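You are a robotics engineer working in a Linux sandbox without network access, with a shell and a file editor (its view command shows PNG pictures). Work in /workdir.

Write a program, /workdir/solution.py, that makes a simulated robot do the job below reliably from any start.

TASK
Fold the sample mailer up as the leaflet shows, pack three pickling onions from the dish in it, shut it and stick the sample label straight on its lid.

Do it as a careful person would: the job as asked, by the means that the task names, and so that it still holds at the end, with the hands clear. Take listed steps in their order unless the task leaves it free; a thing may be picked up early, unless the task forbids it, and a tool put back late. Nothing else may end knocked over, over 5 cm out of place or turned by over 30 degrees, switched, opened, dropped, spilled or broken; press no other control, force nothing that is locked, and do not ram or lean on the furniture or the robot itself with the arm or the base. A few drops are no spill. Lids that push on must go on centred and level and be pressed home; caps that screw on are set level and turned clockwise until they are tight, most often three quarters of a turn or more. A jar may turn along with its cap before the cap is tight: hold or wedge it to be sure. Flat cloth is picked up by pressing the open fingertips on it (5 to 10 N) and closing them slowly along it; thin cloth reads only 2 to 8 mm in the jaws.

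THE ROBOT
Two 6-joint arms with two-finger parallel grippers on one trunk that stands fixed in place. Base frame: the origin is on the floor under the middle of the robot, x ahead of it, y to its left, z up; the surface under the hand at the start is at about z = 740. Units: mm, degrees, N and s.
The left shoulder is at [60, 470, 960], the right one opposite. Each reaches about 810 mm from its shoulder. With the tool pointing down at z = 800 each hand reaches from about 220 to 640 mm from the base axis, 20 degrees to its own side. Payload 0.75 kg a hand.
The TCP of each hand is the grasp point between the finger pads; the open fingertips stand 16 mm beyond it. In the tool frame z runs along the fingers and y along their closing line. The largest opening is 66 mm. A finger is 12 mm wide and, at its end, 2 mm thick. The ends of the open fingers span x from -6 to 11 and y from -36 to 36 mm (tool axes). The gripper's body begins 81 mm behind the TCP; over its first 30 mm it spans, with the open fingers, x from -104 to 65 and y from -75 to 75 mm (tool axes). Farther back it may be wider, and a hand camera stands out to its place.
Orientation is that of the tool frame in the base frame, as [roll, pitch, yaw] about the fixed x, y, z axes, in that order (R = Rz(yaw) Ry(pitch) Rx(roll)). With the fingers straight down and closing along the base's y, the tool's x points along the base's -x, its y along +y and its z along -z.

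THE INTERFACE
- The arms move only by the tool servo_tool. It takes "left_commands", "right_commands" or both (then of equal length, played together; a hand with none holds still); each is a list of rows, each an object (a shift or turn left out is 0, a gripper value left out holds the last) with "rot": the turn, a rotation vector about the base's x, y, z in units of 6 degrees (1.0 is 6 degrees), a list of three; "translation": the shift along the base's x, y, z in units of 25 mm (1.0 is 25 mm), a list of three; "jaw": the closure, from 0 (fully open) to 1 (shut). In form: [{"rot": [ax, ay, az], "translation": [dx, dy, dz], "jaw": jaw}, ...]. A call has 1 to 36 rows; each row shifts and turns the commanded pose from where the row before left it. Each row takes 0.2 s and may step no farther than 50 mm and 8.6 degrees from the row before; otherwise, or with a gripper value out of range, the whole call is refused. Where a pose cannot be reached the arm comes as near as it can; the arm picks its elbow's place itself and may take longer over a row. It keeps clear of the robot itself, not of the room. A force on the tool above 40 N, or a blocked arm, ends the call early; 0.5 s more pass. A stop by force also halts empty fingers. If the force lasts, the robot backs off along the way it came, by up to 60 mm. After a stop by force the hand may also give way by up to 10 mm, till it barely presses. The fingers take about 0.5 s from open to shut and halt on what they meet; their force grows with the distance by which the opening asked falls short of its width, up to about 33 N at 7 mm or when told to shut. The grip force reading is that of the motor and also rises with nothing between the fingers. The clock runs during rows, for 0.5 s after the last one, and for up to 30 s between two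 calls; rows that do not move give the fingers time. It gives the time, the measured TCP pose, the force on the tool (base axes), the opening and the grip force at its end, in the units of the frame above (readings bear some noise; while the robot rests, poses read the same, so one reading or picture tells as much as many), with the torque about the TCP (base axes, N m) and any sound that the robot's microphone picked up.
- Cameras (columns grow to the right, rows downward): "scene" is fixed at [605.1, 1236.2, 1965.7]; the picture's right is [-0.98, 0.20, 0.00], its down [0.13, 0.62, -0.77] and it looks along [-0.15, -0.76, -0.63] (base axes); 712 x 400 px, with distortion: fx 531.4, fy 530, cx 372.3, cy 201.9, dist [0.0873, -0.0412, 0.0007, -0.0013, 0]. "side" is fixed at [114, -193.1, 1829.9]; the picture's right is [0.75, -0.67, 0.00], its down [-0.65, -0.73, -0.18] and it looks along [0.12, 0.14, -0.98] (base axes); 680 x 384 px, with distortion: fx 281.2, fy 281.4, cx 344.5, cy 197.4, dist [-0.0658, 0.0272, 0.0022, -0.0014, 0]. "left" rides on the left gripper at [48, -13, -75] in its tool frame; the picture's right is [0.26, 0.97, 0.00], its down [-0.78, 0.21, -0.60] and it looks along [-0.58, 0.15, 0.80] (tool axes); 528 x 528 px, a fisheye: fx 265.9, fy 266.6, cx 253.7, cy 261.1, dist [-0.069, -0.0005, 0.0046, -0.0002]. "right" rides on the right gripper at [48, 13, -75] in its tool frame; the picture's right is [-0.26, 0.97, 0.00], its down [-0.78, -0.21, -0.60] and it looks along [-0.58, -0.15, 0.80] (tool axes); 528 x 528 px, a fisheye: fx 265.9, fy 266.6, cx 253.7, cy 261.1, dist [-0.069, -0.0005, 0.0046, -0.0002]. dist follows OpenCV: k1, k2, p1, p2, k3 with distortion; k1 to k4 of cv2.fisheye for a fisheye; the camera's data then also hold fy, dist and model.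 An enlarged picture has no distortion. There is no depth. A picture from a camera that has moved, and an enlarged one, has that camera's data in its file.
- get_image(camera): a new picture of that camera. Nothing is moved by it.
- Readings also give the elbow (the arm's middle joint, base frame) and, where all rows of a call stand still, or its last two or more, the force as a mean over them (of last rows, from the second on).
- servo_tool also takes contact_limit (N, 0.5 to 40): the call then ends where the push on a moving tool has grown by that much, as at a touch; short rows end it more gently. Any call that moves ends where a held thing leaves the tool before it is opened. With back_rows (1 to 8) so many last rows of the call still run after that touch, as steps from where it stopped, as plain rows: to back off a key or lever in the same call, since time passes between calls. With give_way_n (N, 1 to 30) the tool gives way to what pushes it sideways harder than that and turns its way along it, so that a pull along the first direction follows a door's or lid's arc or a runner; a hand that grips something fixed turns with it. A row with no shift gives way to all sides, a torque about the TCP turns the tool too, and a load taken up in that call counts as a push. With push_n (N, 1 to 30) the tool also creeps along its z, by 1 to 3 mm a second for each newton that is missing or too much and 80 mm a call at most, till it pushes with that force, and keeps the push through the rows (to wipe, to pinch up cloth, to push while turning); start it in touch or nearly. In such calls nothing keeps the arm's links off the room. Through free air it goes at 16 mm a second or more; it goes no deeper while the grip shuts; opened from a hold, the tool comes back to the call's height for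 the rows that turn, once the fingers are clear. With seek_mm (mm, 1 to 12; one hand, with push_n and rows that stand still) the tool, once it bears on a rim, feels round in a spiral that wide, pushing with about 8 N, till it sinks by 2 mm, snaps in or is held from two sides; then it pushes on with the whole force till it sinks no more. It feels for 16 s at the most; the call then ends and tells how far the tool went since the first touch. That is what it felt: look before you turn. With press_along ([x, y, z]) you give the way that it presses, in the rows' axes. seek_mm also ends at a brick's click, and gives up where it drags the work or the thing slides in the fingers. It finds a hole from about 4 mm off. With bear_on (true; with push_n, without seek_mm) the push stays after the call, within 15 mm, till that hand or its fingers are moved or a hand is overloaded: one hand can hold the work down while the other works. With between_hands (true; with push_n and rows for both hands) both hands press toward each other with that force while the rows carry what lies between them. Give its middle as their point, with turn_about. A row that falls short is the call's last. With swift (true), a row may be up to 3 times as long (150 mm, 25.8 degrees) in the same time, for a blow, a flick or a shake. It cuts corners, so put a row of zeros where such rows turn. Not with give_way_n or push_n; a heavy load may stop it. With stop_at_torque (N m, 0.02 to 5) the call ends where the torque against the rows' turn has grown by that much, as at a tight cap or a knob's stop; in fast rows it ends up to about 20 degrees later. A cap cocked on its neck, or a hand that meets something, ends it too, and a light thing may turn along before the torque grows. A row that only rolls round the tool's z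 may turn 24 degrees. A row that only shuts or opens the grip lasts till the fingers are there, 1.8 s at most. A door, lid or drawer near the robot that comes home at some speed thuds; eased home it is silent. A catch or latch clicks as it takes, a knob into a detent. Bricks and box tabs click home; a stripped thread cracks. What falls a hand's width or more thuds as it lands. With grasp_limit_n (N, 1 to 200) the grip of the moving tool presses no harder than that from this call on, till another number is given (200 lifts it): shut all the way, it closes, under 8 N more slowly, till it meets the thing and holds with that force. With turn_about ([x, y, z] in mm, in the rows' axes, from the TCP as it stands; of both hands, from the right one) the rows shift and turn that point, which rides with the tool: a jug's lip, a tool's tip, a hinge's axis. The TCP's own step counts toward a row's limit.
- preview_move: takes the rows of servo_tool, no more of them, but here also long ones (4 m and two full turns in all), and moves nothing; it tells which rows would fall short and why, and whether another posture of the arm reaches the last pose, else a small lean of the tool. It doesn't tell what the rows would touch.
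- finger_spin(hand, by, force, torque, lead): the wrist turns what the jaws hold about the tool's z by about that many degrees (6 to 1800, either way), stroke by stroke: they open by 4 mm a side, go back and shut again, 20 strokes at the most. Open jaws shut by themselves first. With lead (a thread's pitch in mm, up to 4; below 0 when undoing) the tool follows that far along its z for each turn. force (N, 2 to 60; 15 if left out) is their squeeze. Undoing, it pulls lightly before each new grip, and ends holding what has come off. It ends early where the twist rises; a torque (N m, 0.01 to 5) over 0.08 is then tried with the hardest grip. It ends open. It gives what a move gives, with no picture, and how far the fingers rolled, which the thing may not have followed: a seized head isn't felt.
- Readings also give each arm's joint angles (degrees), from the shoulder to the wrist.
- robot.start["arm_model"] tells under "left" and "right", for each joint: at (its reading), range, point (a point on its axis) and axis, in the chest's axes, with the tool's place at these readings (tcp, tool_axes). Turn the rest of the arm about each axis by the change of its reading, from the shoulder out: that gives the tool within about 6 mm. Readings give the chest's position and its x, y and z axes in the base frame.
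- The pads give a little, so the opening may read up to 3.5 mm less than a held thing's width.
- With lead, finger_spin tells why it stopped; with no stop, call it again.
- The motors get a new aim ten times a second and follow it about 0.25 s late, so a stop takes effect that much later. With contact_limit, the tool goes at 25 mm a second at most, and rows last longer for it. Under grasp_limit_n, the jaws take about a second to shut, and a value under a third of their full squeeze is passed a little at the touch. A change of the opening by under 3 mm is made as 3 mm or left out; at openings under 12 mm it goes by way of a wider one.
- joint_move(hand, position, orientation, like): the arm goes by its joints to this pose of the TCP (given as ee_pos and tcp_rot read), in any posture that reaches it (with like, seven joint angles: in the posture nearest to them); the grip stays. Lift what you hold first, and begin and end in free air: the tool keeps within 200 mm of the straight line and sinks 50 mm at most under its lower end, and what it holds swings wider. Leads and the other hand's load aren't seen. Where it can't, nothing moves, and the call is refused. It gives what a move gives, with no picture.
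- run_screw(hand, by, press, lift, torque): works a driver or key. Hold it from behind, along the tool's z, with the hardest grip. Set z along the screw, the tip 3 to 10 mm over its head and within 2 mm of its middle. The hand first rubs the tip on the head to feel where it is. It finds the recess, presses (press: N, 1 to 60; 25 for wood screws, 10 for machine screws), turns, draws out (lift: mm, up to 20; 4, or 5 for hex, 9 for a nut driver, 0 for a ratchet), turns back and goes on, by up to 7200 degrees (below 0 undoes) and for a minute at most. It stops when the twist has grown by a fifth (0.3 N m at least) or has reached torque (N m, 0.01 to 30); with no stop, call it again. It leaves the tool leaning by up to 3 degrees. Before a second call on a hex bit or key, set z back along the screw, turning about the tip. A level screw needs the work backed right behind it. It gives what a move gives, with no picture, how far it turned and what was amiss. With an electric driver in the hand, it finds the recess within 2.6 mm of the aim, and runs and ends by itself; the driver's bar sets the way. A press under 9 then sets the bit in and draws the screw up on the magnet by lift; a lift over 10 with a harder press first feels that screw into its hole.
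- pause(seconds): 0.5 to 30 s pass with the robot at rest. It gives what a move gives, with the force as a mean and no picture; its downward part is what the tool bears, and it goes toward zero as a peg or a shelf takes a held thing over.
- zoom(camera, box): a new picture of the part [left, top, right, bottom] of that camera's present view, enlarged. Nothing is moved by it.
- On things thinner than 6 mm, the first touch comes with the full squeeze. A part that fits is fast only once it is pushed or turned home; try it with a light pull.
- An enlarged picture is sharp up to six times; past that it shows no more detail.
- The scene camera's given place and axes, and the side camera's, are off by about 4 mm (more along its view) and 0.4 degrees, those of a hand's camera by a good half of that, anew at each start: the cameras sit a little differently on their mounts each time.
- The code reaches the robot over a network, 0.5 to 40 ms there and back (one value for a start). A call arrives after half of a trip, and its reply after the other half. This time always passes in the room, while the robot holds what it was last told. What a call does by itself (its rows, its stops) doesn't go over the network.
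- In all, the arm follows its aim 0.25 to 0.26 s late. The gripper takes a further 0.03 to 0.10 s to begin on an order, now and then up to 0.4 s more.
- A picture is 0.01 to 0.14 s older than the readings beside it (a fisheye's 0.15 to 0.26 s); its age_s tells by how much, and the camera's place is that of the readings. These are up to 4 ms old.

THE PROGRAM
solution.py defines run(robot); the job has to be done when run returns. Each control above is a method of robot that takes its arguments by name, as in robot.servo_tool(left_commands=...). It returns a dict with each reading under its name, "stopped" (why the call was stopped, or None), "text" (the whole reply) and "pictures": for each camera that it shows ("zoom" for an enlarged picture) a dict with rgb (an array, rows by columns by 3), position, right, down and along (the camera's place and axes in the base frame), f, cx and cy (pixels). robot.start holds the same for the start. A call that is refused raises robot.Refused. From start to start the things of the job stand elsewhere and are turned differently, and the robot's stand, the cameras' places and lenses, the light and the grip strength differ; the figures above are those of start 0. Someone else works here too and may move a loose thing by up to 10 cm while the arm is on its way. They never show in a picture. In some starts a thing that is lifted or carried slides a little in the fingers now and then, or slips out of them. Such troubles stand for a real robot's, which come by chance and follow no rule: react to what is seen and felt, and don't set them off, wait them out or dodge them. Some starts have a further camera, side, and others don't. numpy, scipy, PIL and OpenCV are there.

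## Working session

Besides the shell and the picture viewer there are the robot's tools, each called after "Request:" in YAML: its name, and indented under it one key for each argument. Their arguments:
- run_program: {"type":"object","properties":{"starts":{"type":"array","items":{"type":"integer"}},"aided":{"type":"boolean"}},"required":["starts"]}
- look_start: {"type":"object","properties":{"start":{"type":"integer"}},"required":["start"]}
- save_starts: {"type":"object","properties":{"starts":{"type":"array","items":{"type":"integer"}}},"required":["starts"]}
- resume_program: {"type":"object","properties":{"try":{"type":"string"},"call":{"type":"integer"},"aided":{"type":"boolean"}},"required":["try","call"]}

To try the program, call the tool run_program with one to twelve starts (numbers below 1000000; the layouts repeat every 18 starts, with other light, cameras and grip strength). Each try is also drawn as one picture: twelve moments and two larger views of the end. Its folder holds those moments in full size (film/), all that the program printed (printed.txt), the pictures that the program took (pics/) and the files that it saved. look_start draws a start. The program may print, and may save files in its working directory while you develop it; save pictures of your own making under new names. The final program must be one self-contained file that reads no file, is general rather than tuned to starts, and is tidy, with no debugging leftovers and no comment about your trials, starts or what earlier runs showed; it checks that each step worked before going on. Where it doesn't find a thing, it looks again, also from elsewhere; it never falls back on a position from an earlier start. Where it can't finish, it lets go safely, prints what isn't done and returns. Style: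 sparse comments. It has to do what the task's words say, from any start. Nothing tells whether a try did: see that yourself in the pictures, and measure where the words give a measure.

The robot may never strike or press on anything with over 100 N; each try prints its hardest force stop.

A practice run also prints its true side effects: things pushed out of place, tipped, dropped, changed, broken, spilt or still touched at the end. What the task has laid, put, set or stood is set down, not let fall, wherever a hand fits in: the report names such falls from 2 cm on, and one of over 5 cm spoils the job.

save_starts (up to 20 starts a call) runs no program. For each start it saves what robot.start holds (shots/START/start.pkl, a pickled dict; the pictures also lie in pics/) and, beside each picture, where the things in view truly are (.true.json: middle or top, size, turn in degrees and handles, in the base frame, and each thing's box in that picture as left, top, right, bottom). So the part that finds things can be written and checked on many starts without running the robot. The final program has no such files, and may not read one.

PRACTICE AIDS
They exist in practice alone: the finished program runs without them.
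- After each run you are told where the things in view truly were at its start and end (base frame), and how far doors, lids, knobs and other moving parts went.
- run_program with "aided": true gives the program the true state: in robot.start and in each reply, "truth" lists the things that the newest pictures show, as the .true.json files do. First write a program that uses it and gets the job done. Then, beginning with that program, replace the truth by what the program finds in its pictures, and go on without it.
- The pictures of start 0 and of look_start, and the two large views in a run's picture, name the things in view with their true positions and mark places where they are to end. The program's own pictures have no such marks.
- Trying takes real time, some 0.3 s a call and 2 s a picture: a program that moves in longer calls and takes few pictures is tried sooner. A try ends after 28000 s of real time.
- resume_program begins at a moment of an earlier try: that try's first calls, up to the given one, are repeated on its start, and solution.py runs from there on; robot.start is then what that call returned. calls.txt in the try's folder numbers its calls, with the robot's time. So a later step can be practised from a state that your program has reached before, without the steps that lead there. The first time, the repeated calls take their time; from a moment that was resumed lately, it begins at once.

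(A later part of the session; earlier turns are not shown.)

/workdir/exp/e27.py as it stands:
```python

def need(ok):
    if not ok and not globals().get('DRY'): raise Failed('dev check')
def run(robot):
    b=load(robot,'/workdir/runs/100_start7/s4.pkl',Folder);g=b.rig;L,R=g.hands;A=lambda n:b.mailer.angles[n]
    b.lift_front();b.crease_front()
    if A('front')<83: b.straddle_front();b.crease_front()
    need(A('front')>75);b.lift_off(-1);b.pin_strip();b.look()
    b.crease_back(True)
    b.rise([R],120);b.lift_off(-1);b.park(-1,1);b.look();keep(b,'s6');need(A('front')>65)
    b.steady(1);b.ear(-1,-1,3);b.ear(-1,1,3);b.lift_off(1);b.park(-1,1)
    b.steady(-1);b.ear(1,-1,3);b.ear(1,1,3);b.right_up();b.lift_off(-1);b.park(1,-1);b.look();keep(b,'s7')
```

```bash
cd /workdir; wc -l src/*.py exp/dev.py exp/e27.py; cat src/g_job.py
```

```text
   76 src/a_head.py
   68 src/b_cam.py
   91 src/c_model.py
  250 src/d_fit.py
  223 src/e_arm.py
  117 src/f_rig.py
  246 src/g_job.py
  245 src/h_fold.py
  137 exp/dev.py
   12 exp/e27.py
 1465 total


STAND = box_points((110, -560, 805), (175, 560, 850))


def lean(degrees, heading=0.0):
    """The way from the fingertips to the wrist: tilted from upright toward u, turned by heading toward v."""
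    return vec(sin(degrees) * cos(heading), sin(degrees) * sin(heading), cos(degrees))


def facing(degrees, heading, roll):
    """The camera's side of a leaning hand: toward the robot at no heading and roll, upward at a roll of 90."""
    level = vec(sin(heading), -cos(heading), 0)
    return level * cos(roll) + np.cross(level, lean(degrees, heading)) * sin(roll)


class Bench:
    """Moves given in the mailer's frame. side is 1 for the right hand and -1 for the left, which mirrors u."""

    def __init__(self, rig, mailer):
        self.rig, self.mailer, self.around = rig, mailer, {}

    def hand(self, side):
        return self.rig.right if side > 0 else self.rig.left

    def along(self, side, v):
        return self.mailer.T[:3, :3] @ (vec(side, 1, 1) * v)

    def tool(self, side, at, back, camera=-Y, finger=None, gap=66.0):
        """Tool pose with the shut fingertips at a point, or the tip of the finger that lies toward `finger`."""
        R = aim(-self.along(side, back), self.along(side, camera))
        tip = vec(2, 0, 16)
        if finger is not None:
            tip[1] = np.sign(R[:, 1] @ self.along(side, finger)) * (gap / 2 + 0.5)
        return pose(R, apply(self.mailer.T, vec(side, 1, 1) * at) - R @ tip)

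    def above(self, T, height):
        return shifted(T, (0, 0, max(0.0, TABLE + height - T[2, 3])))

    def rise(self, hands, height):
        paths = {h: [(self.above(h.aimed, height), None, np.zeros(3))] for h in hands if h.aimed[2, 3] < TABLE + height - 2}
        if paths:
            self.rig.fly(paths)

    def things(self, hand):
        """Points on all that a hand has to keep clear of."""
        frames, other = self.mailer.frames(), self.hand(hand.side)
        card = [apply(F, np.vstack([P, EDGE_AT[EDGE_PANEL == k][::2]])) for k, (F, P) in enumerate(zip(frames, PANEL_GRID))]
        gripper = [apply(other.T, box_points(*box)) for box in hull(other.jaw)]
        return np.vstack(card + gripper + [STAND] + list(self.around.values()))

    def cross(self, hand, T, jaw):
        self.rig.swing(hand, hand.route(hand.posture(T), jaw, self.things(hand)), jaw)

    def park(self, *sides, height=100):
        """Takes hands to their own sides of the mailer, from where their cameras see it."""
        self.rise([self.hand(side) for side in sides], height)
        for side in sides:
            self.cross(self.hand(side), self.tool(side, vec(250, -25, 130), Z), self.hand(side).jaw)

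    def travel(self, goals, height=60, within=1.5):
        """Each hand rises, crosses over at that height or more, and comes down to its (pose, jaw)."""
        self.rise(goals, height)
        for hand, (T, jaw) in goals.items():
            self.cross(hand, self.above(T, height), jaw)
        self.rig.fly({h: [T] for h, (T, _) in goals.items()}, within=within)

    def go(self, side, T, jaw, height=60):
        self.travel({self.hand(side): (T, jaw)}, height)

    def expect(self, **angles):
        self.mailer.angles.update(angles)

    def views(self):
        rig, frames = self.rig, self.mailer.frames()
        points = np.vstack([apply(F, P[::4]) for F, P in zip(frames, PANEL_GRID) if len(P)])
        return rig.close_ups(points, 70) + [rig.shot(hand.name) for hand in rig.hands]

    def look(self, **ranges):
        """Finds the mailer anew, with the named creases anywhere in their ranges. Tells how far it has moved."""
        before, shots = self.mailer, self.views()
        free = {name: 3.0 for name, angle in before.angles.items() if abs(angle) > 0.5}
        free.update({name: 8.0 for name in ranges})

        def fitted(guess):
            for shot in shots:
                shot.place()
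            return fit(guess, shots, (8, 8, 4), free, (16, 9, 5, 3, 3))

        found = fitted(before)
        elsewhere = search(before, shots, 120, np.arange(-30, 31, 10))
        if np.abs((elsewhere.place - found.place) * (1, 1, 3)).max() > 14:
            found = max([(agreement(m, shots), k, m) for k, m in enumerate(fitted(g) for g in (elsewhere, before))])[2]
        for name, (low, high) in ranges.items():
            guesses = [Mailer(*found.place, {**found.angles, name: a}) for a in np.arange(low, high + 1, 7.0)]
            guess = max(guesses + [found], key=lambda m: agreement(m, shots, 4))
            if abs(guess.angles[name] - found.angles[name]) > 7:
                found = fitted(guess)
        self.mailer = found
        looked(self, shots, ranges)
        return np.abs((found.place - before.place) * (1, 1, 2)).max()

    def touch(self, goals, force, gap=6):
        """Lowers each hand from over its pose till it presses on what lies there. Tells how much higher that is."""
        rig = self.rig
        rig.move({h: [shifted(T, (0, 0, gap))] * 2 for h, T in goals.items()}, speed=6)
        heights = {h: [h.T[2, 3] - T[2, 3]] for h, T in goals.items()}
        for h in goals:
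            h.command = shifted(h.command, (0, 0, np.clip(heights[h][0] - gap, -6, 3)))
        moving = list(goals)
        for height in [*np.arange(gap - 4.5, 2, -4), *np.arange(1.5, -14, -2)]:
            rig.move({h: [shifted(goals[h], (0, 0, height))] for h in moving}, speed=4)
            for h in moving:
                heights[h].append(h.T[2, 3] - goals[h][2, 3])
            moving = [h for h in moving if heights[h][-1] < height + 2.6 or heights[h][-2] > heights[h][-1] + 0.7]
            if not moving:
                break
        else:
            raise Failed("a hand felt no surface under it")
        for h, T in goals.items():
            log("   touch", h.name, np.array(heights[h]), "xy", (h.T - T)[:2, 3], h.force)
        sunk = self.press({h: shifted(T, (0, 0, heights[h][-1])) for h, T in goals.items()}, force)
        return [heights[h][-1] - sunk[h] for h in goals]

    def press(self, goals, force):
        """Pushes down with that force, short of the robot's force stop, following what gives. Tells how far it gave."""
        sunk, pressing, push = dict.fromkeys(goals, 0.0), list(goals), min(force, 10)
        for _ in range(8):
            self.rig.move({h: [(shifted(goals[h], -sunk[h] * Z), None, -push * Z)] for h in pressing})
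            gave = {h: goals[h][2, 3] - sunk[h] - h.T[2, 3] for h in pressing}
            log("   touch press", push, [(h.force, round(gave[h], 1)) for h in pressing])
            pressing = [h for h in pressing if (push < force or gave[h] > 1.5) and np.linalg.norm(h.force) < 24]
            if not pressing:
                break
            for h in pressing:
                sunk[h] += max(gave[h] - 0.8, 0)
            push = min(force, push + 4)
        return sunk

    def bear(self, hand, steps):
        """Goes on step by step till the hand pushes as hard as it safely can."""
        for step in steps:
            stopped = self.rig.move({hand: [step]}, speed=4)
            log("   touch bear", hand.force, np.linalg.norm(hand.force), (hand.T - hand.aimed)[:3, 3])
            if stopped or np.linalg.norm(hand.force) > 28:
                return

    def land(self, goals, force, gap=6):
        """A touch at table level, which also corrects the hands' height."""
        for hand, height in zip(goals, self.touch(goals, force, gap)):
            hand.local[2] -= height

    def hold(self, side, at, back, camera=-Y, height=60, force=18, gap=6):
        """Presses the card on the table with one hand's shut fingertips."""
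        hand, T = self.hand(side), self.tool(side, vec(*at, CARD + 1), back, camera)
        self.go(side, shifted(T, (0, 0, gap + 16)), 1, height)
        self.land({hand: T}, force, gap)

    def lift_off(self, *sides):
        hands = [self.hand(side) for side in sides]
        self.rig.move({h: [(shifted(h.aimed, (0, 0, 15)), None, np.zeros(3))] for h in hands}, speed=8)

    def drag(self, place, points):
        """Slides the card to a place under both hands' fingertips."""
        def tools():
            R = self.mailer.T[:3, :3].T
            return {self.hand(s): self.tool(s, vec(*points, CARD + 1), R @ lean(25, -90 * s) * (s, 1, 1),
                                            R @ -X * (s, 1, 1)) for s in (1, -1)}

        self.travel({h: (shifted(T, (0, 0, 22)), 1) for h, T in tools().items()})
        self.land(tools(), 9)
        first, paths = self.mailer.place, {h: [] for h in self.rig.hands}
        last = tools()
        for t in np.linspace(0.2, 1, 5):
            self.mailer.place = first + (place - first) * t * 1.2
            for h, T in tools().items():
                paths[h].append((T, None, -9 * Z + 3 * unit(T[:3, 3] - last[h][:3, 3] + 1e-6)))
            last = tools()
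        self.rig.move(paths, speed=16, spin=5)
        self.lift_off(1, -1)
        self.mailer.place = place

    def bring(self, place, points, within=(10, 10, 4)):
        """Drags the card till it lies at a place."""
        for _ in range(5):
            if np.all(np.abs(self.mailer.place - place) <= within):
                return
            self.drag(np.array(place, float), points)
            self.park(1, -1, height=70)
            self.look()
        raise Failed("the mailer won't slide to where it can be worked on")

    def scoop(self, side, hinge, out, length, angle, force, camera=-Y, height=60):
        """Bends a flat flap up: one fingertip bears on its edge and carries it by friction. Tells if it held."""
        rig, hand, out = self.rig, self.hand(side), vec(*out, 0)
        back = out * sin(8) + Z * cos(8)

        def at(r, a, rise=0.0):
            return self.tool(side, vec(*hinge, 0.3 + rise) + r * (out * cos(a) + Z * sin(a)), back, camera, out)

        def push(a):
            return self.along(side, -0.85 * force * (out * cos(a) + Z * sin(a)))

        self.go(side, at(length + 5, 0, 22), 0, height)
        self.land({hand: at(length + 5, 0)}, 4)
        rig.move({hand: [(at(length, 0), None, push(0) - 4 * Z)]}, speed=3)
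        where(self,hand,'edge',at(length,0))
        rig.move({hand: [(hand.aimed, 1, push(0) - down * Z) for down in np.repeat((3, 2, 1, 0), 3)]}, grasp_limit_n=force)
        where(self,hand,'seat',at(length,0))
        rig.move({hand: [(at(length, a), None, push(a)) for a in (6, 12, 18, 24, 30)]}, speed=3)
        lifted = hand.width
        rig.wait(1.2)
        held = hand.width > max(30, lifted - 7)
        where(self,hand,'top %d %s'%(lifted,held),at(length,30))
        angle = angle if held else 30
        if angle > 30:
            rig.move({hand: [(at(length, a), None, push(a)) for a in np.linspace(30, angle, 5)[1:]]}, speed=3)
            where(self,hand,'top')
        rig.move({hand: [(at(length + 6, angle), 0, np.zeros(3)), at(length + 16, angle)]}, speed=4, grasp_limit_n=200)
        return held


def calibrate(rig):
    """Finds the flat blank and, by viewing it from many sides, the errors of the arms and the cameras."""
    def stand(at, z, x):
        rig.fly({h: [pose(aim(vec(1, h.side, 1) * z, vec(1, h.side, 1) * x), vec(1, h.side, 1) * at)] for h in rig.hands})
        return [rig.shot(h.name) for h in rig.hands]

    shots = stand((300, 330, 980), -Z, -X) + [rig.shot(name) for name in rig.fixed]
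    for shot in shots:
        shot.source.white = shot.table_colour()
    shots = shots[2:] + rig.close_ups(np.mgrid[150:601:450, -300:301:600, TABLE:TABLE + 1].reshape(3, -1).T, 0)
    for at, z, x in (((330, 130, 900), (0, 0, -1), (-1, 0, 0)), ((330, 130, 860), (0, -0.2, -1), (0, 1, 0)),
                     ((330, 130, 840), (0, -0.6, -1), (1, 0.8, 0)), ((330, 130, 860), (0, -0.2, -1), (0, 1, 0)),
                     ((300, 130, 860), (-0.3, -0.5, -1), (-1, 0, 0)), ((300, 130, 860), (0.4, 0, -1), (-1, -1, 0))):
        shots += stand(at, z, x)
    mailer = search(Mailer(300, 0, -90), shots, 180, np.arange(-180, 180, 10))
    spreads = {source: source.spread for source in rig.sources.values()}
    for reaches in ((40, 30, 20, 10, 5, 3), (6, 3, 3)):
        for source, spread in spreads.items():
            source.spread = spread
        for shot in shots:
            shot.place()
        mailer = fit(mailer, shots, (15, 15, 6), reaches=reaches, learn=True)
    log('calib', mailer.place, mailer.support, mailer.cost, FRESH.get('at'), rig.left.errors, rig.right.errors)
    return mailer
```

```bash
cd /workdir; cat src/h_fold.py; cat exp/dev.py exp/e27.py; cat mk.sh last.sh
```

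```text
def suffix(side):
    return "R" if side > 0 else "L"


def arc(a, r):
    """A point at that angle and distance from a side wall's foot."""
    return 98.3 + r * cos(a), 1.5 + r * sin(a)


class Folder(Bench):
    """The folds of the leaflet. Creases spring back by nearly half, so each is bent well past square."""

    def steady(self, side):
        """Holds the mailer by its base, between the raised walls."""
        self.hold(side, (36, -5), lean(23, -15), Y, height=90)

    def pin_base(self, gap=6):
        """Holds the base near the back wall, where the front wall won't reach."""
        self.hold(-1, (-28, 24), lean(34), Y, height=90, gap=gap)

    def pin_strip(self):
        """Holds the mailer by its flat left strip, clear of the walls that fold over the base."""
        self.hold(-1, (189, 8), lean(25, 17), facing(25, 17, 90), height=100)

    def wall_pose(self, end, a, r, u, roll, heading=0.0, tilt=58.0, force=0.0, gap=66.0):
        """The right hand's lower finger outside the back (end 1) or front wall, at an angle and a distance from its foot."""
        flip, out, inward = vec(1, end, 1), vec(0, cos(a), sin(a)), vec(0, -sin(a), cos(a))
        T = self.tool(1, flip * (vec(u, 56.5, 1.5) + r * out - 2 * inward), flip * lean(tilt, heading),
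                      vec(0, -cos(roll), -end * sin(roll)), flip * vec(0, sin(roll), -cos(roll)), gap)
        return T, 1 - gap / 66, self.along(1, force * flip * inward)

    def lift_back(self):
        """Bends the lid's right wing off the table, slips a finger under it, and raises lid and back wall."""
        rig, hand, at = self.rig, self.hand(1), partial(self.wall_pose, 1)
        self.travel({hand: (self.tool(1, vec(150, 60, 70), lean(10)), 0)})
        self.hold(-1, (30, 180), lean(35), force=14)
        self.scoop(1, (87.3, 187), (1, 0), 55.2, 30, 4.5)
        self.lift_off(-1)
        self.look(wingR=(0, 20))
        self.hold(-1, (51, -12), lean(46, -15), facing(46, -15, 12))
        self.go(1, at(3, 130, 160, 0)[0], 0)
        rig.move({hand: [at(1.5, 130, 150, 0), at(1.5, 130, 130, 0), at(4, 130, 110, 0)]}, speed=6)
        rig.move({hand: [at(12, 128, 95, 10), at(25, 125, 82, 25), at(45, 120, 75, 45, 5), at(70, 115, 70, 70, 10),
                         at(98, 110, 70, 90, 12)]}, speed=6, spin=4)
        self.expect(back=48)
        rig.move({hand: [at(70, 115, 70, 70, 10), at(40, 120, 70, 50, 5)]}, speed=8)
        rig.fly({hand: [at(38, 115, 175, 50, 5)]}, speed=15)
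        self.lift_off(-1)
        self.look(back=(0, 70))

    def behind_back(self, u):
        a = self.mailer.angles["back"] - 14
        return self.wall_pose(1, a, 108, u, a + 10, 8)

    def straddle_back(self, u):
        """Brings the right hand's fingers to either side of the lid."""
        self.go(1, self.behind_back(180)[0], 0)
        self.rig.fly({self.hand(1): [self.behind_back(u)]}, speed=15)

    def crease_back(self, hard):
        """Turns the back wall over toward the base, and presses it if it is to stand upright."""
        rig, hand, at = self.rig, self.hand(1), partial(self.wall_pose, 1)
        self.straddle_back(70)
        over = [at(95, 96, 70, 90, 12), at(120, 84, 72, 100, 25, 52, 1), at(140 if hard else 130, 73, 76, 106, 33, 47, 2)]
        self.expect(back=130)
        rig.move({hand: over}, speed=6, spin=4)
        if hard:
            self.bear(hand, [at(a, 68, 76, 106, 35, 46, 5) for a in np.arange(150, 175, 3)])
        rep(self, 'over', 'wingR', 'backearR', 'lid', 'back')
        self.expect(back=85 if hard else 65)
        rig.move({hand: [(T, 0, np.zeros(3)) for T, _, _ in over[::-1]] + [self.behind_back(u) for u in (70, 180)]}, speed=10)
        self.look(back=(40, 100), backearL=(-30, 0), backearR=(-30, 0))

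    def rock(self):
        """Tips the mailer back by its lid, which lifts all of its front off the table. Tells the way back."""
        rig, hand = self.rig, self.hand(-1)

        def at(a):
            return self.tool(-1, vec(55, 50.5 + 130 * cos(a), 1.5 + 130 * sin(a)), lean(40, -50), facing(40, -50, -90))

        first = self.mailer.angles["back"]
        self.go(-1, at(first + 9), 1, 120)
        a = first - 16
        for _ in range(5):
            rig.move({hand: [at(a)]}, speed=5)
            self.expect(back=a - 4)
            self.look(back=(a - 14, first), tilt=(0, 28))
            if 12.5 < self.mailer.angles["tilt"] < 21:
                return [at(a + 12), at(first + 12)]
            a = max(a + self.mailer.angles["tilt"] - 17, 25)
        raise Failed("the mailer won't tip back")

    def lift_front(self):
        """Slips a finger under the tipped front wall, presses the base back down and raises the wall."""
        rig, hand, at = self.rig, self.hand(1), partial(self.wall_pose, -1)
        release = self.rock()
        self.go(1, at(18, 56, 156, 3, 0, 62)[0], 0)
        rig.move({hand: [at(20, 48, 110, 8, 0, 66), at(22, 45, 78, 14, 0, 66)]}, speed=10)
        rep(self, 'under', 'front', 'back', pic=(60, -60, 30))
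        rig.move({self.hand(-1): release}, speed=8)
        rep(self, 'released', 'front', 'back', pic=(60, -60, 30))
        self.expect(back=self.mailer.angles["back"] + self.mailer.angles["tilt"], tilt=0)
        self.pin_base(20)
        rep(self, 'pressed', 'front', 'back', 'frontearR', pic=(60, -60, 30))
        self.look(front=(0, 40), frontearR=(0, 40), back=(45, 80))
        rig.move({hand: [at(30, 46, 76, 28, 0, 65), at(45, 48, 74, 45, 5, 62)]}, speed=5, spin=4)

    def straddle_front(self):
        at, a = partial(self.wall_pose, -1), min(self.mailer.angles["front"] - 18, 62)
        self.go(1, at(a, 85, 72, a + 14, 5)[0], 0, 110)
        self.rig.fly({self.hand(1): [at(a, 50, 72, a + 14, 5)]}, speed=12)

    def crease_front(self):
        """Turns the front wall, which the right hand straddles, over onto the base and presses it."""
        rig, hand, at = self.rig, self.hand(1), partial(self.wall_pose, -1)
        over = [at(70, 50, 72, 72, 10), at(95, 50, 72, 88, 12), at(120, 51, 72, 84, 16, 54, 1, 50), at(140, 52, 72, 78, 18, 49, 3, 40)]
        self.expect(front=145)
        rig.move({hand: over}, speed=5, spin=4)
        self.bear(hand, [at(a, 53, 72, 76, 18, 48, 5, 40) for a in np.arange(150, 178, 3)])
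        rep(self, 'over', 'front', 'back', 'frontearR', pic=(60, -60, 30))
        self.expect(front=86)
        rig.move({hand: [(T, jaw, np.zeros(3)) for T, jaw, _ in over[:0:-1]] + [at(66, r, 72, 80, 5) for r in (50, 90)]}, speed=10)
        self.look(front=(40, 100), frontearL=(-30, 0), frontearR=(-30, 10))

    def ear(self, side, end, force):
        """end is 1 at the back wall and -1 at the front wall."""
        rig, hand = self.rig, self.hand(side)
        name = ("back" if end > 0 else "front") + "ear" + suffix(side)

        def at(a, r, w, force=0.0):
            out, inward = vec(cos(a), -end * sin(a), 0), vec(-sin(a), -end * cos(a), 0)
            tip = vec(95, end * 58.5, w) + r * out - (3 + 6 * abs(cos(a))) * inward
            heading = np.interp(a, (30, 110), (-10, -17 - 7 * end))
            T = self.tool(side, tip, lean(46, heading), facing(46, heading, 0))
            return T, 1, self.along(side, force * (inward - 0.3 * Z))

        first = self.mailer.angles[name] - 24
        self.go(side, at(first, 65, 58)[0], 1, height=58)
        rig.fly({hand: [at(first, 45, 32)[0]]})
        self.expect(**{name: 130})
        path = [at(a, r, w, 0.02 * a) for a, r, w in ((0, 42, 28), (30, 42, 24), (55, 40, 18), (80, 38, 13), (105, 38, 11), (130, 38, 11))
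                if a > first]
        rig.move({hand: path + [at(150 + force, 38, 11, force)]}, speed=6)
        rig.wait(1)
        self.fresh = 1
        rep(self, name, name, 'front', 'back')
        self.fresh = 0
        self.expect(**{name: 84})
        rig.move({hand: [at(a, r, w) for a, r, w in ((125, 40, 12), (100, 42, 16), (70, 48, 25), (45, 60, 35), (35, 72, 58))]}, speed=10)
        self.look(**{name: (0, 100), "back" if end > 0 else "front": (65, 95)})

    def right_up(self):
        """Folding the ears leaves the walls leaning out; a nudge brings them back to where they were creased."""
        rig, hand = self.rig, self.hand(1)

        def front(a, force=0.0):
            return self.tool(1, vec(62, -60.5 - 52 * cos(a), 52 * sin(a)), lean(20, -40)), 1, self.along(1, force * Y)

        clear = self.mailer.angles["front"] - 22
        self.go(1, front(clear)[0], 1, 90)
        rig.move({hand: [front(86, 2), front(clear)]}, speed=4)
        self.expect(front=85)
        self.straddle_back(70)
        rig.move({hand: [self.wall_pose(1, 97, 100, 70, 90, 12)]}, speed=6, spin=4)
        rep(self, 'nudged', 'front', 'back')
        self.expect(back=85)
        rig.move({hand: [self.behind_back(70), self.behind_back(180)]}, speed=10)
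        self.look(front=(60, 95), back=(60, 95))

    def roll_pose(self, side, u, w, tilt, gap, pitch=0.0, inward=0.0, down=0.0):
        """The tip of the finger that is nearer the mailer's middle; the jaws lie across a side wall."""
        T = self.tool(side, vec(u, pitch / 3 - 5, w), turn(X, pitch) @ lean(tilt), -Y, -X, gap)
        return T, 1 - gap / 66, self.along(side, -vec(inward, 0, down))

    def loosen(self, side):
        """Bends a side strip off the table and sweeps it upright once."""
        rig, hand, s = self.rig, self.hand(side), suffix(side)
        for v in (0, -5, 5, 0):
            self.scoop(side, (166.6, v), (1, 0), 67.7, 66, 4.5, height=75)
            self.look(**{"inner" + s: (0, 50), "top" + s: (0, 30)})
            if self.mailer.angles["inner" + s] + self.mailer.angles["top" + s] > 22:
                break
        else:
            raise Failed("a side wall won't come off the table")

        def ramp(u, w, tilt, force=0):
            return self.tool(side, vec(u, 0, w), lean(tilt), -Y, X), 0, self.along(side, -force * X)

        rig.fly({hand: [ramp(238, 55, 12), ramp(232, 14, 16)]})
        for T in [ramp(207, 14, 28, 1)] + [ramp(*arc(a, 100), 28, 1) for a in range(15, 91, 15)]:
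            rig.move({hand: [T]}, speed=7)
            rep(self, 'swept', 'outer' + s, 'top' + s, 'inner' + s)
        rig.move({hand: [ramp(*p) for p in ((*arc(70, 106), 25), (170, 95, 20), (200, 140, 15), (235, 140, 15))]}, speed=14)
        self.look(**{"outer" + s: (0, 50), "inner" + s: (10, 60)})

    def roll(self, side):
        """Rolls a loosened strip over the ears and squeezes it till its tabs are in their slots."""
        rig, hand, s = self.rig, self.hand(side), suffix(side)
        N = ('outer' + s, 'top' + s, 'inner' + s, 'front', 'back')

        def path(*points):
            return {hand: [self.roll_pose(side, *p) for p in points]}

        rig.fly(path((225, 130, 25, 30), (215, 62, 38, 30), (195, 52, 38, 30), (*arc(28, 88), 38, 30)), within=1.5)
        rep(self, 'out', *N)
        rig.move(path((*arc(40, 74), 38, 30, 0, 1), (*arc(60, 74), 38, 45, 0, 1), (*arc(80, 74), 33, 58, 0, 2),
                      (97, 75, 30, 58, 0, 3)), speed=4, spin=4)
        rep(self, 'up', *N)
        # Pressing close to the inner crease makes the top crease give instead.
        for p in ((93, 74, 30, 58, 0, 3, 2), (90, 71, 30, 58, 0, 3, 4), (88, 67, 28, 58, 5, 2, 5),
                  (87, 63, 25, 58, 10, 1, 5), (86, 58, 20, 58, 16, 0, 4)):
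            rig.move(path(p, p), speed=3, spin=4)
            rep(self, 'break', *N)
        rig.move(path((76, 50, 10, 50, 22), (60, 34, 0, 48, 26), (56, 16, 0, 48, 26)), speed=4, spin=4)
        rep(self, 'wide', *N, pic=(side * 70, 0, 40), size=200)
        for gap in (38, 28, 20, 13, 4):
            rig.move(path(*[(min(91, 100 - gap), 16, 0, gap, 26)] * 3), speed=4, grasp_limit_n=25)
            rep(self, 'pinch %.0f' % hand.width, *N)
        rig.move(path(*[(80, 16, 0, 32, 26)] * 4, (80, 95, 0, 32, 26)), speed=8, grasp_limit_n=200)
        self.expect(**{"outer" + s: 90, "top" + s: 90, "inner" + s: 90})

    def seat(self, side):
        """Presses on a rolled wall so that its tabs click home."""
        hand, T = self.hand(side), self.tool(side, vec(80, 0, 72), lean(72, -5), facing(72, -5, -90))
        self.go(side, shifted(T, (0, 0, 22)), 1 - 30 / 66, 120)
        self.touch({hand: T}, 8)
        self.press({hand: hand.aimed}, 16)
        self.rig.move({hand: [(shifted(T, (0, 0, 25)), None, np.zeros(3))]}, speed=8)

    def carry(self, side, place):
        """Takes the mailer by a finished side wall, slides it to a place and holds it down there."""
        rig, hand = self.rig, self.hand(side)
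        self.go(side, *self.roll_pose(side, 74, 90, 0, 40, 26)[:2], 110)
        rig.fly({hand: [self.roll_pose(side, 74, 30, 0, 40, 26)]}, within=1.5)
        rig.move({hand: [self.roll_pose(side, 92, 30, 0, 4, 26)] * 5}, grasp_limit_n=15)
        self.mailer.place = np.array(place, float)
        rig.fly({hand: [self.roll_pose(side, 92, 30, 0, 4, 26)]}, speed=15, within=1.5)
        rig.move({hand: [(hand.aimed, 1, -14 * Z)] * 2}, grasp_limit_n=200)

    def let_go(self, side):
        rig, hand = self.rig, self.hand(side)
        rig.move({hand: [(hand.aimed, None, np.zeros(3))] + [self.roll_pose(side, 74, 30, 0, 40, 26)] * 3})
        rig.fly({hand: [self.roll_pose(side, 74, 95, 0, 40, 26)]})

import pickle, os
LOG = None
def log(*a):
    global LOG
    if LOG is None:
        LOG = open('log.txt', 'w')
    print(*[np.round(x,1) if isinstance(x,(float,np.floating)) else x for x in a], file=LOG, flush=True)
np.set_printoptions(precision=1, suppress=True, linewidth=200)
TRUE_NAMES = {'front wall':'front','back wall':'back','lid':'lid','tuck flap':'tuck'}
for _s,_S in (('left','L'),('right','R')):
    for _a,_b in (('outer wall','outer'),('wall top','top'),('inner wall','inner'),('front ear','frontear'),('back ear','backear'),('lid wing','wing')):
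        TRUE_NAMES[_s+' '+_a]=_b+_S
def truth(reply):
    out={}
    for t in reply.get('truth',[]):
        if t['name']=='sample mailer': out['at']=(*t['centre'],t['yaw'],t['tilt']);out['tilt']=t['tilt']
        elif 'now' in t: out[TRUE_NAMES[t['name'][14:]]]=t['now']
    return out
def snap(g,tag,P=None,size=260,cams=('scene',),say=False):
    from PIL import Image
    out={}
    for cam in cams:
        if cam in ('left','right'):
            r=g.robot.get_image(camera=cam);im=r['pictures'][cam]['rgb']
        else:
            v=View(g.views[cam]);c=v.project(P);s=size*v.f[0]/np.linalg.norm(P-v.T[:3,3])
            h,w=v.rgb.shape[:2]
            box=[max(0,c[0]-s*.7),max(0,c[1]-s*.5),min(w,c[0]+s*.7),min(h,c[1]+s*.5)]
            r=g.robot.zoom(camera=cam,box=[int(b) for b in box]);im=r['pictures']['zoom']['rgb']
        im=np.ascontiguousarray(im);cv2.putText(im,tag,(5,18),0,.6,(255,255,0),1,cv2.LINE_AA)
        snap.n=getattr(snap,'n',0)+1
        os.makedirs('snap',exist_ok=True);Image.fromarray(im).save(f'snap/{snap.n:03d}_{tag}_{cam}.png')
        out.update(truth(r))
    if say: log('  ',tag,out)
    return out
def save(g,M,name):
    r=g.robot;g.robot=None
    def flat(o): return {k:v for k,v in o.__dict__.items()}
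    pickle.dump(dict(views=g.views,M=flat(M),src={k:flat(v) for k,v in g.sources.items()}),open(name+'.pkl','wb'))
    g.robot=r;log('saved',name,'t',g.reply['time'])
def restore(robot,path):
    d=pickle.load(open(path,'rb'))
    g=Rig.__new__(Rig);g.robot=robot;g.views=d['views'];g.sources={}
    for k,v in d['src'].items():
        c=Hand if k in('left','right') else FixedCamera
        o=c.__new__(c);o.__dict__.update(v);g.sources[k]=o
    g.left,g.right=g.sources['left'],g.sources['right'];g.hands=(g.left,g.right)
    M=Mailer(0,0,0);M.__dict__.update(d['M']);M.angles.setdefault('tilt',0.0);g.fixed={n:View(p) for n,p in g.views.items() if n not in('left','right')}
    g.wait()
    return g,M
TIP=vec(2,0,17)
def tipat(M,p,z,x,tip=TIP):
    R=aim(vec(*z),vec(*x));return M.T@pose(R,vec(*p)-R@tip)
def tip(M,h,tip=TIP): return apply(inv(M.T)@h.T,tip)
def mf(M,h): return M.T[:3,:3].T@h.force
def follow(g,M,T0):
    """dev: shift M by the true change of place since T0 (truth 'at')"""
    a=truth(g.reply).get('at')
    if a is None: return T0
    M.place=M.place+vec(a[0]-T0[0],a[1]-T0[1],a[3]-T0[3]);return a
BODY={'rail':((-25,-77,-112),(25,77,-82)),'cam':((40,-32,-100),(65,32,-75)),'lump':((-104,-27,-150),(-30,27,-105)),'wrist':((-35,-35,-235),(35,35,-112))}
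def _pts(lo,hi):
    g=np.stack(np.meshgrid(*[np.linspace(a,b,max(2,int((b-a)/12)+1)) for a,b in zip(lo,hi)],indexing='ij'),-1).reshape(-1,3)
    return g[np.any((g==lo)|(g==hi),1)]
BPTS=np.vstack([_pts(*b) for b in BODY.values()])
def bdist(T,P):
    q=apply(inv(T),P);best=(1e9,'',0)
    for n,(lo,hi) in BODY.items():
        d=np.maximum(lo-q,q-hi);d=np.linalg.norm(np.maximum(d,0),axis=1)+np.minimum(d.max(1),0)
        if d.min()<best[0]: best=(d.min(),n,d.argmin())
    return best
def near_things(b,limit=12):
    g=b.rig;out=[];M=b.mailer.copy();M.angles.update({k:v for k,v in getattr(b,'seen',{}).items() if k!='at'})
    F=M.frames()[EDGE_PANEL];E=np.einsum('kij,kj->ki',F[:,:3,:3],EDGE_AT)+F[:,:3,3]
    for h in g.hands:
        P=apply(h.T,BPTS);n=h.name[0]
        d=np.maximum(P[:,0]-175,np.maximum(P[:,2]-850,805-P[:,2])).min()
        if d<limit: out.append(f'{n}:platform {d:.0f}')
        if P[:,2].min()-TABLE<limit: out.append(f'{n}:table {P[:,2].min()-TABLE:.0f}')
        d,part,k=bdist(h.T,E)
        if d<limit: out.append(f'{n}:{part}-{list(PANELS)[EDGE_PANEL[k]]} {d:.0f}')
    d=bdist(g.left.T,apply(g.right.T,BPTS))
    if d[0]<40: out.append(f'hands {d[0]:.0f}')
    return ' '.join(out)
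def rep(b,tag,*names,pic=None,cams=('scene',),size=330):
    """dev: log truth; pic -> snapshot"""
    if not hasattr(b,'seen'): b.seen={}
    b.seen.update(truth(b.rig.reply))
    if 'side' in b.rig.views and names and getattr(b,'fresh',0): b.seen.update(truth(b.rig.robot.get_image(camera='side')))
    if pic is not None: b.seen.update(snap(b.rig,tag,apply(b.mailer.T,pic),size,cams))
    log(tag,' '.join(f'{n}={b.seen.get(n,np.nan):.0f}' for n in names),'at',[int(a) for a in b.seen.get('at',[])],near_things(b))
def sync(b):
    """dev: place the model by the truth"""
    for c in ('scene','side'):
        if c in b.rig.views: b.seen.update(truth(b.rig.robot.get_image(camera=c)))
    a=b.seen['at'];b.mailer.place=vec(a[0],a[1],a[3])+b.bias
    b.mailer.angles.update({k:v for k,v in b.seen.items() if k!='at'})
def load(robot,path,cls):
    g,M=restore(robot,path);b=cls(g,M);b.seen={}
    d=pickle.load(open(path,'rb'))
    b.bias=d.get('bias',0);b.__dict__.update(d.get('extra',{}))
    if not b.around: b.around={'dish':box_points((250,250,740),(450,300,786)),'feeder':box_points((290,-500,740),(420,-395,816)),'leaflet':box_points((620,-150,740),(660,150,950))}
    return b
def keep(b,name):
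    save(b.rig,b.mailer,name);d=pickle.load(open(name+'.pkl','rb'));d['bias']=0
    d['extra']={k:v for k,v in b.__dict__.items() if k not in('rig','mailer','seen','bias')};pickle.dump(d,open(name+'.pkl','wb'))
def where(b,h,tag,T=None,pic=None):
    T=h.aimed if T is None else T
    t=truth(b.rig.reply);at=t.pop('at',[])
    log('   ',tag,'err',b.mailer.T[:3,:3].T@(h.T-T)[:3,3],'w',h.width,'g',b.rig.reply.get(h.name+'_grasp_force'),[int(a) for a in at],' '.join(f'{k}={v:.0f}' for k,v in t.items() if abs(v)>1.5 and k[:3] in('inn','top','out','win')))
    if getattr(b,'pics',0): snap(b.rig,tag,h.T[:3,3],90,b.pics)
def ears(b):
    r=b.rig.robot.get_image(camera='side' if 'side' in b.rig.views else 'scene')
    log('   ears',{t['name'][14:-4]:(t['centre'][2]-740,t['now']) for t in r['truth'] if t['name'].endswith(' ear')})
def close_up(b,cam,P,half,tag):
    from PIL import Image
    g=b.rig;s=g.shot(cam);P=apply(b.mailer.T,P);c=s.project(P);r=half*s.f[0]/np.linalg.norm(P-s.T[:3,3])
    rr=g.robot.zoom(camera=cam,box=[int(max(0,c[0]-r)),int(max(0,c[1]-r)),int(min(527,c[0]+r)),int(min(527,c[1]+r))]);im=np.ascontiguousarray(rr['pictures']['zoom']['rgb'])
    cv2.putText(im,tag,(5,18),0,.6,(255,255,0),1,cv2.LINE_AA);snap.n=getattr(snap,'n',0)+1
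    os.makedirs('snap',exist_ok=True);Image.fromarray(im).save(f'snap/{snap.n:03d}_{tag}_{cam}.png')
def sounds(g): return [l for l in g.reply['text'].split('\n') if 'sound' in l.lower() or 'click' in l]
def heard(r):
    if r.get('heard'): log('HEARD',r['heard'])

FRESH={}
def seen(r):
    FRESH.update(truth(r));return r
def looked(b,shots,names):
    M=b.mailer;t=dict(FRESH);FRESH.clear();a=t.get('at');looked.n=getattr(looked,'n',0)+1
    if not hasattr(b,'seen'): b.seen={}
    b.seen.update(t)
    import traceback;st=[f.name for f in traceback.extract_stack() if f.filename.endswith('solution.py')]
    off=[f'{k}={M.angles[k]:.0f}/{t.get(k,np.nan):.0f}'+(f'~{M.doubt[k]:.0f}' if k in names else '') for k in M.angles if k in names or abs(M.angles[k]-t.get(k,M.angles[k]))>5]
    log(f'look{looked.n}',st[-3],M.place.round().astype(int),'err',M.place-vec(a[0],a[1],a[3]) if a else '?','sup %.0f'%M.support,*off)
    os.makedirs('looks',exist_ok=True)
    pickle.dump(dict(M=M.__dict__,t=t,shots=[{k:(cv2.imencode('.png',v)[1] if k=='rgb' else v) for k,v in s.__dict__.items() if k in('rgb','T','f','c','k','fisheye','start','pivot','basis','sigma','error','given','state')}|{'src':[n for n,v in b.rig.sources.items() if v is s.source][0]} for s in shots],src={k:v.__dict__ for k,v in b.rig.sources.items()}),open(f'looks/{looked.n}.pkl','wb'))

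def need(ok):
    if not ok and not globals().get('DRY'): raise Failed('dev check')
def run(robot):
    b=load(robot,'/workdir/runs/100_start7/s4.pkl',Folder);g=b.rig;L,R=g.hands;A=lambda n:b.mailer.angles[n]
    b.lift_front();b.crease_front()
    if A('front')<83: b.straddle_front();b.crease_front()
    need(A('front')>75);b.lift_off(-1);b.pin_strip();b.look()
    b.crease_back(True)
    b.rise([R],120);b.lift_off(-1);b.park(-1,1);b.look();keep(b,'s6');need(A('front')>65)
    b.steady(1);b.ear(-1,-1,3);b.ear(-1,1,3);b.lift_off(1);b.park(-1,1)
    b.steady(-1);b.ear(1,-1,3);b.ear(1,1,3);b.right_up();b.lift_off(-1);b.park(1,-1);b.look();keep(b,'s7')
#!/bin/bash
cd /workdir; cat src/*.py "$@" > solution.py; cat src/*.py > lib.py; python3 -c "import ast;ast.parse(open('solution.py').read())"
#!/bin/bash
cd /workdir; d=${D:-$(ls -dt runs/*/ | head -1)}; echo $d; cat $d/log.txt | grep -v "${V:-^zzz}" | cut -c1-${W:-220} | tail -${N:-60}; tail -2 $d/printed.txt
if [ -d $d/snap ]; then python3 mont.py v/a.png ${1:-3} ${2:-0.9} $d/snap/*.png; else python3 -c "from PIL import Image;Image.new('RGB',(8,8)).save('v/a.png')"; fi
grep -h '^saved' $d/log.txt | while read a n b t; do echo "$n -> call $(grep " $t s " $d/calls.txt | tail -1)"; done
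```

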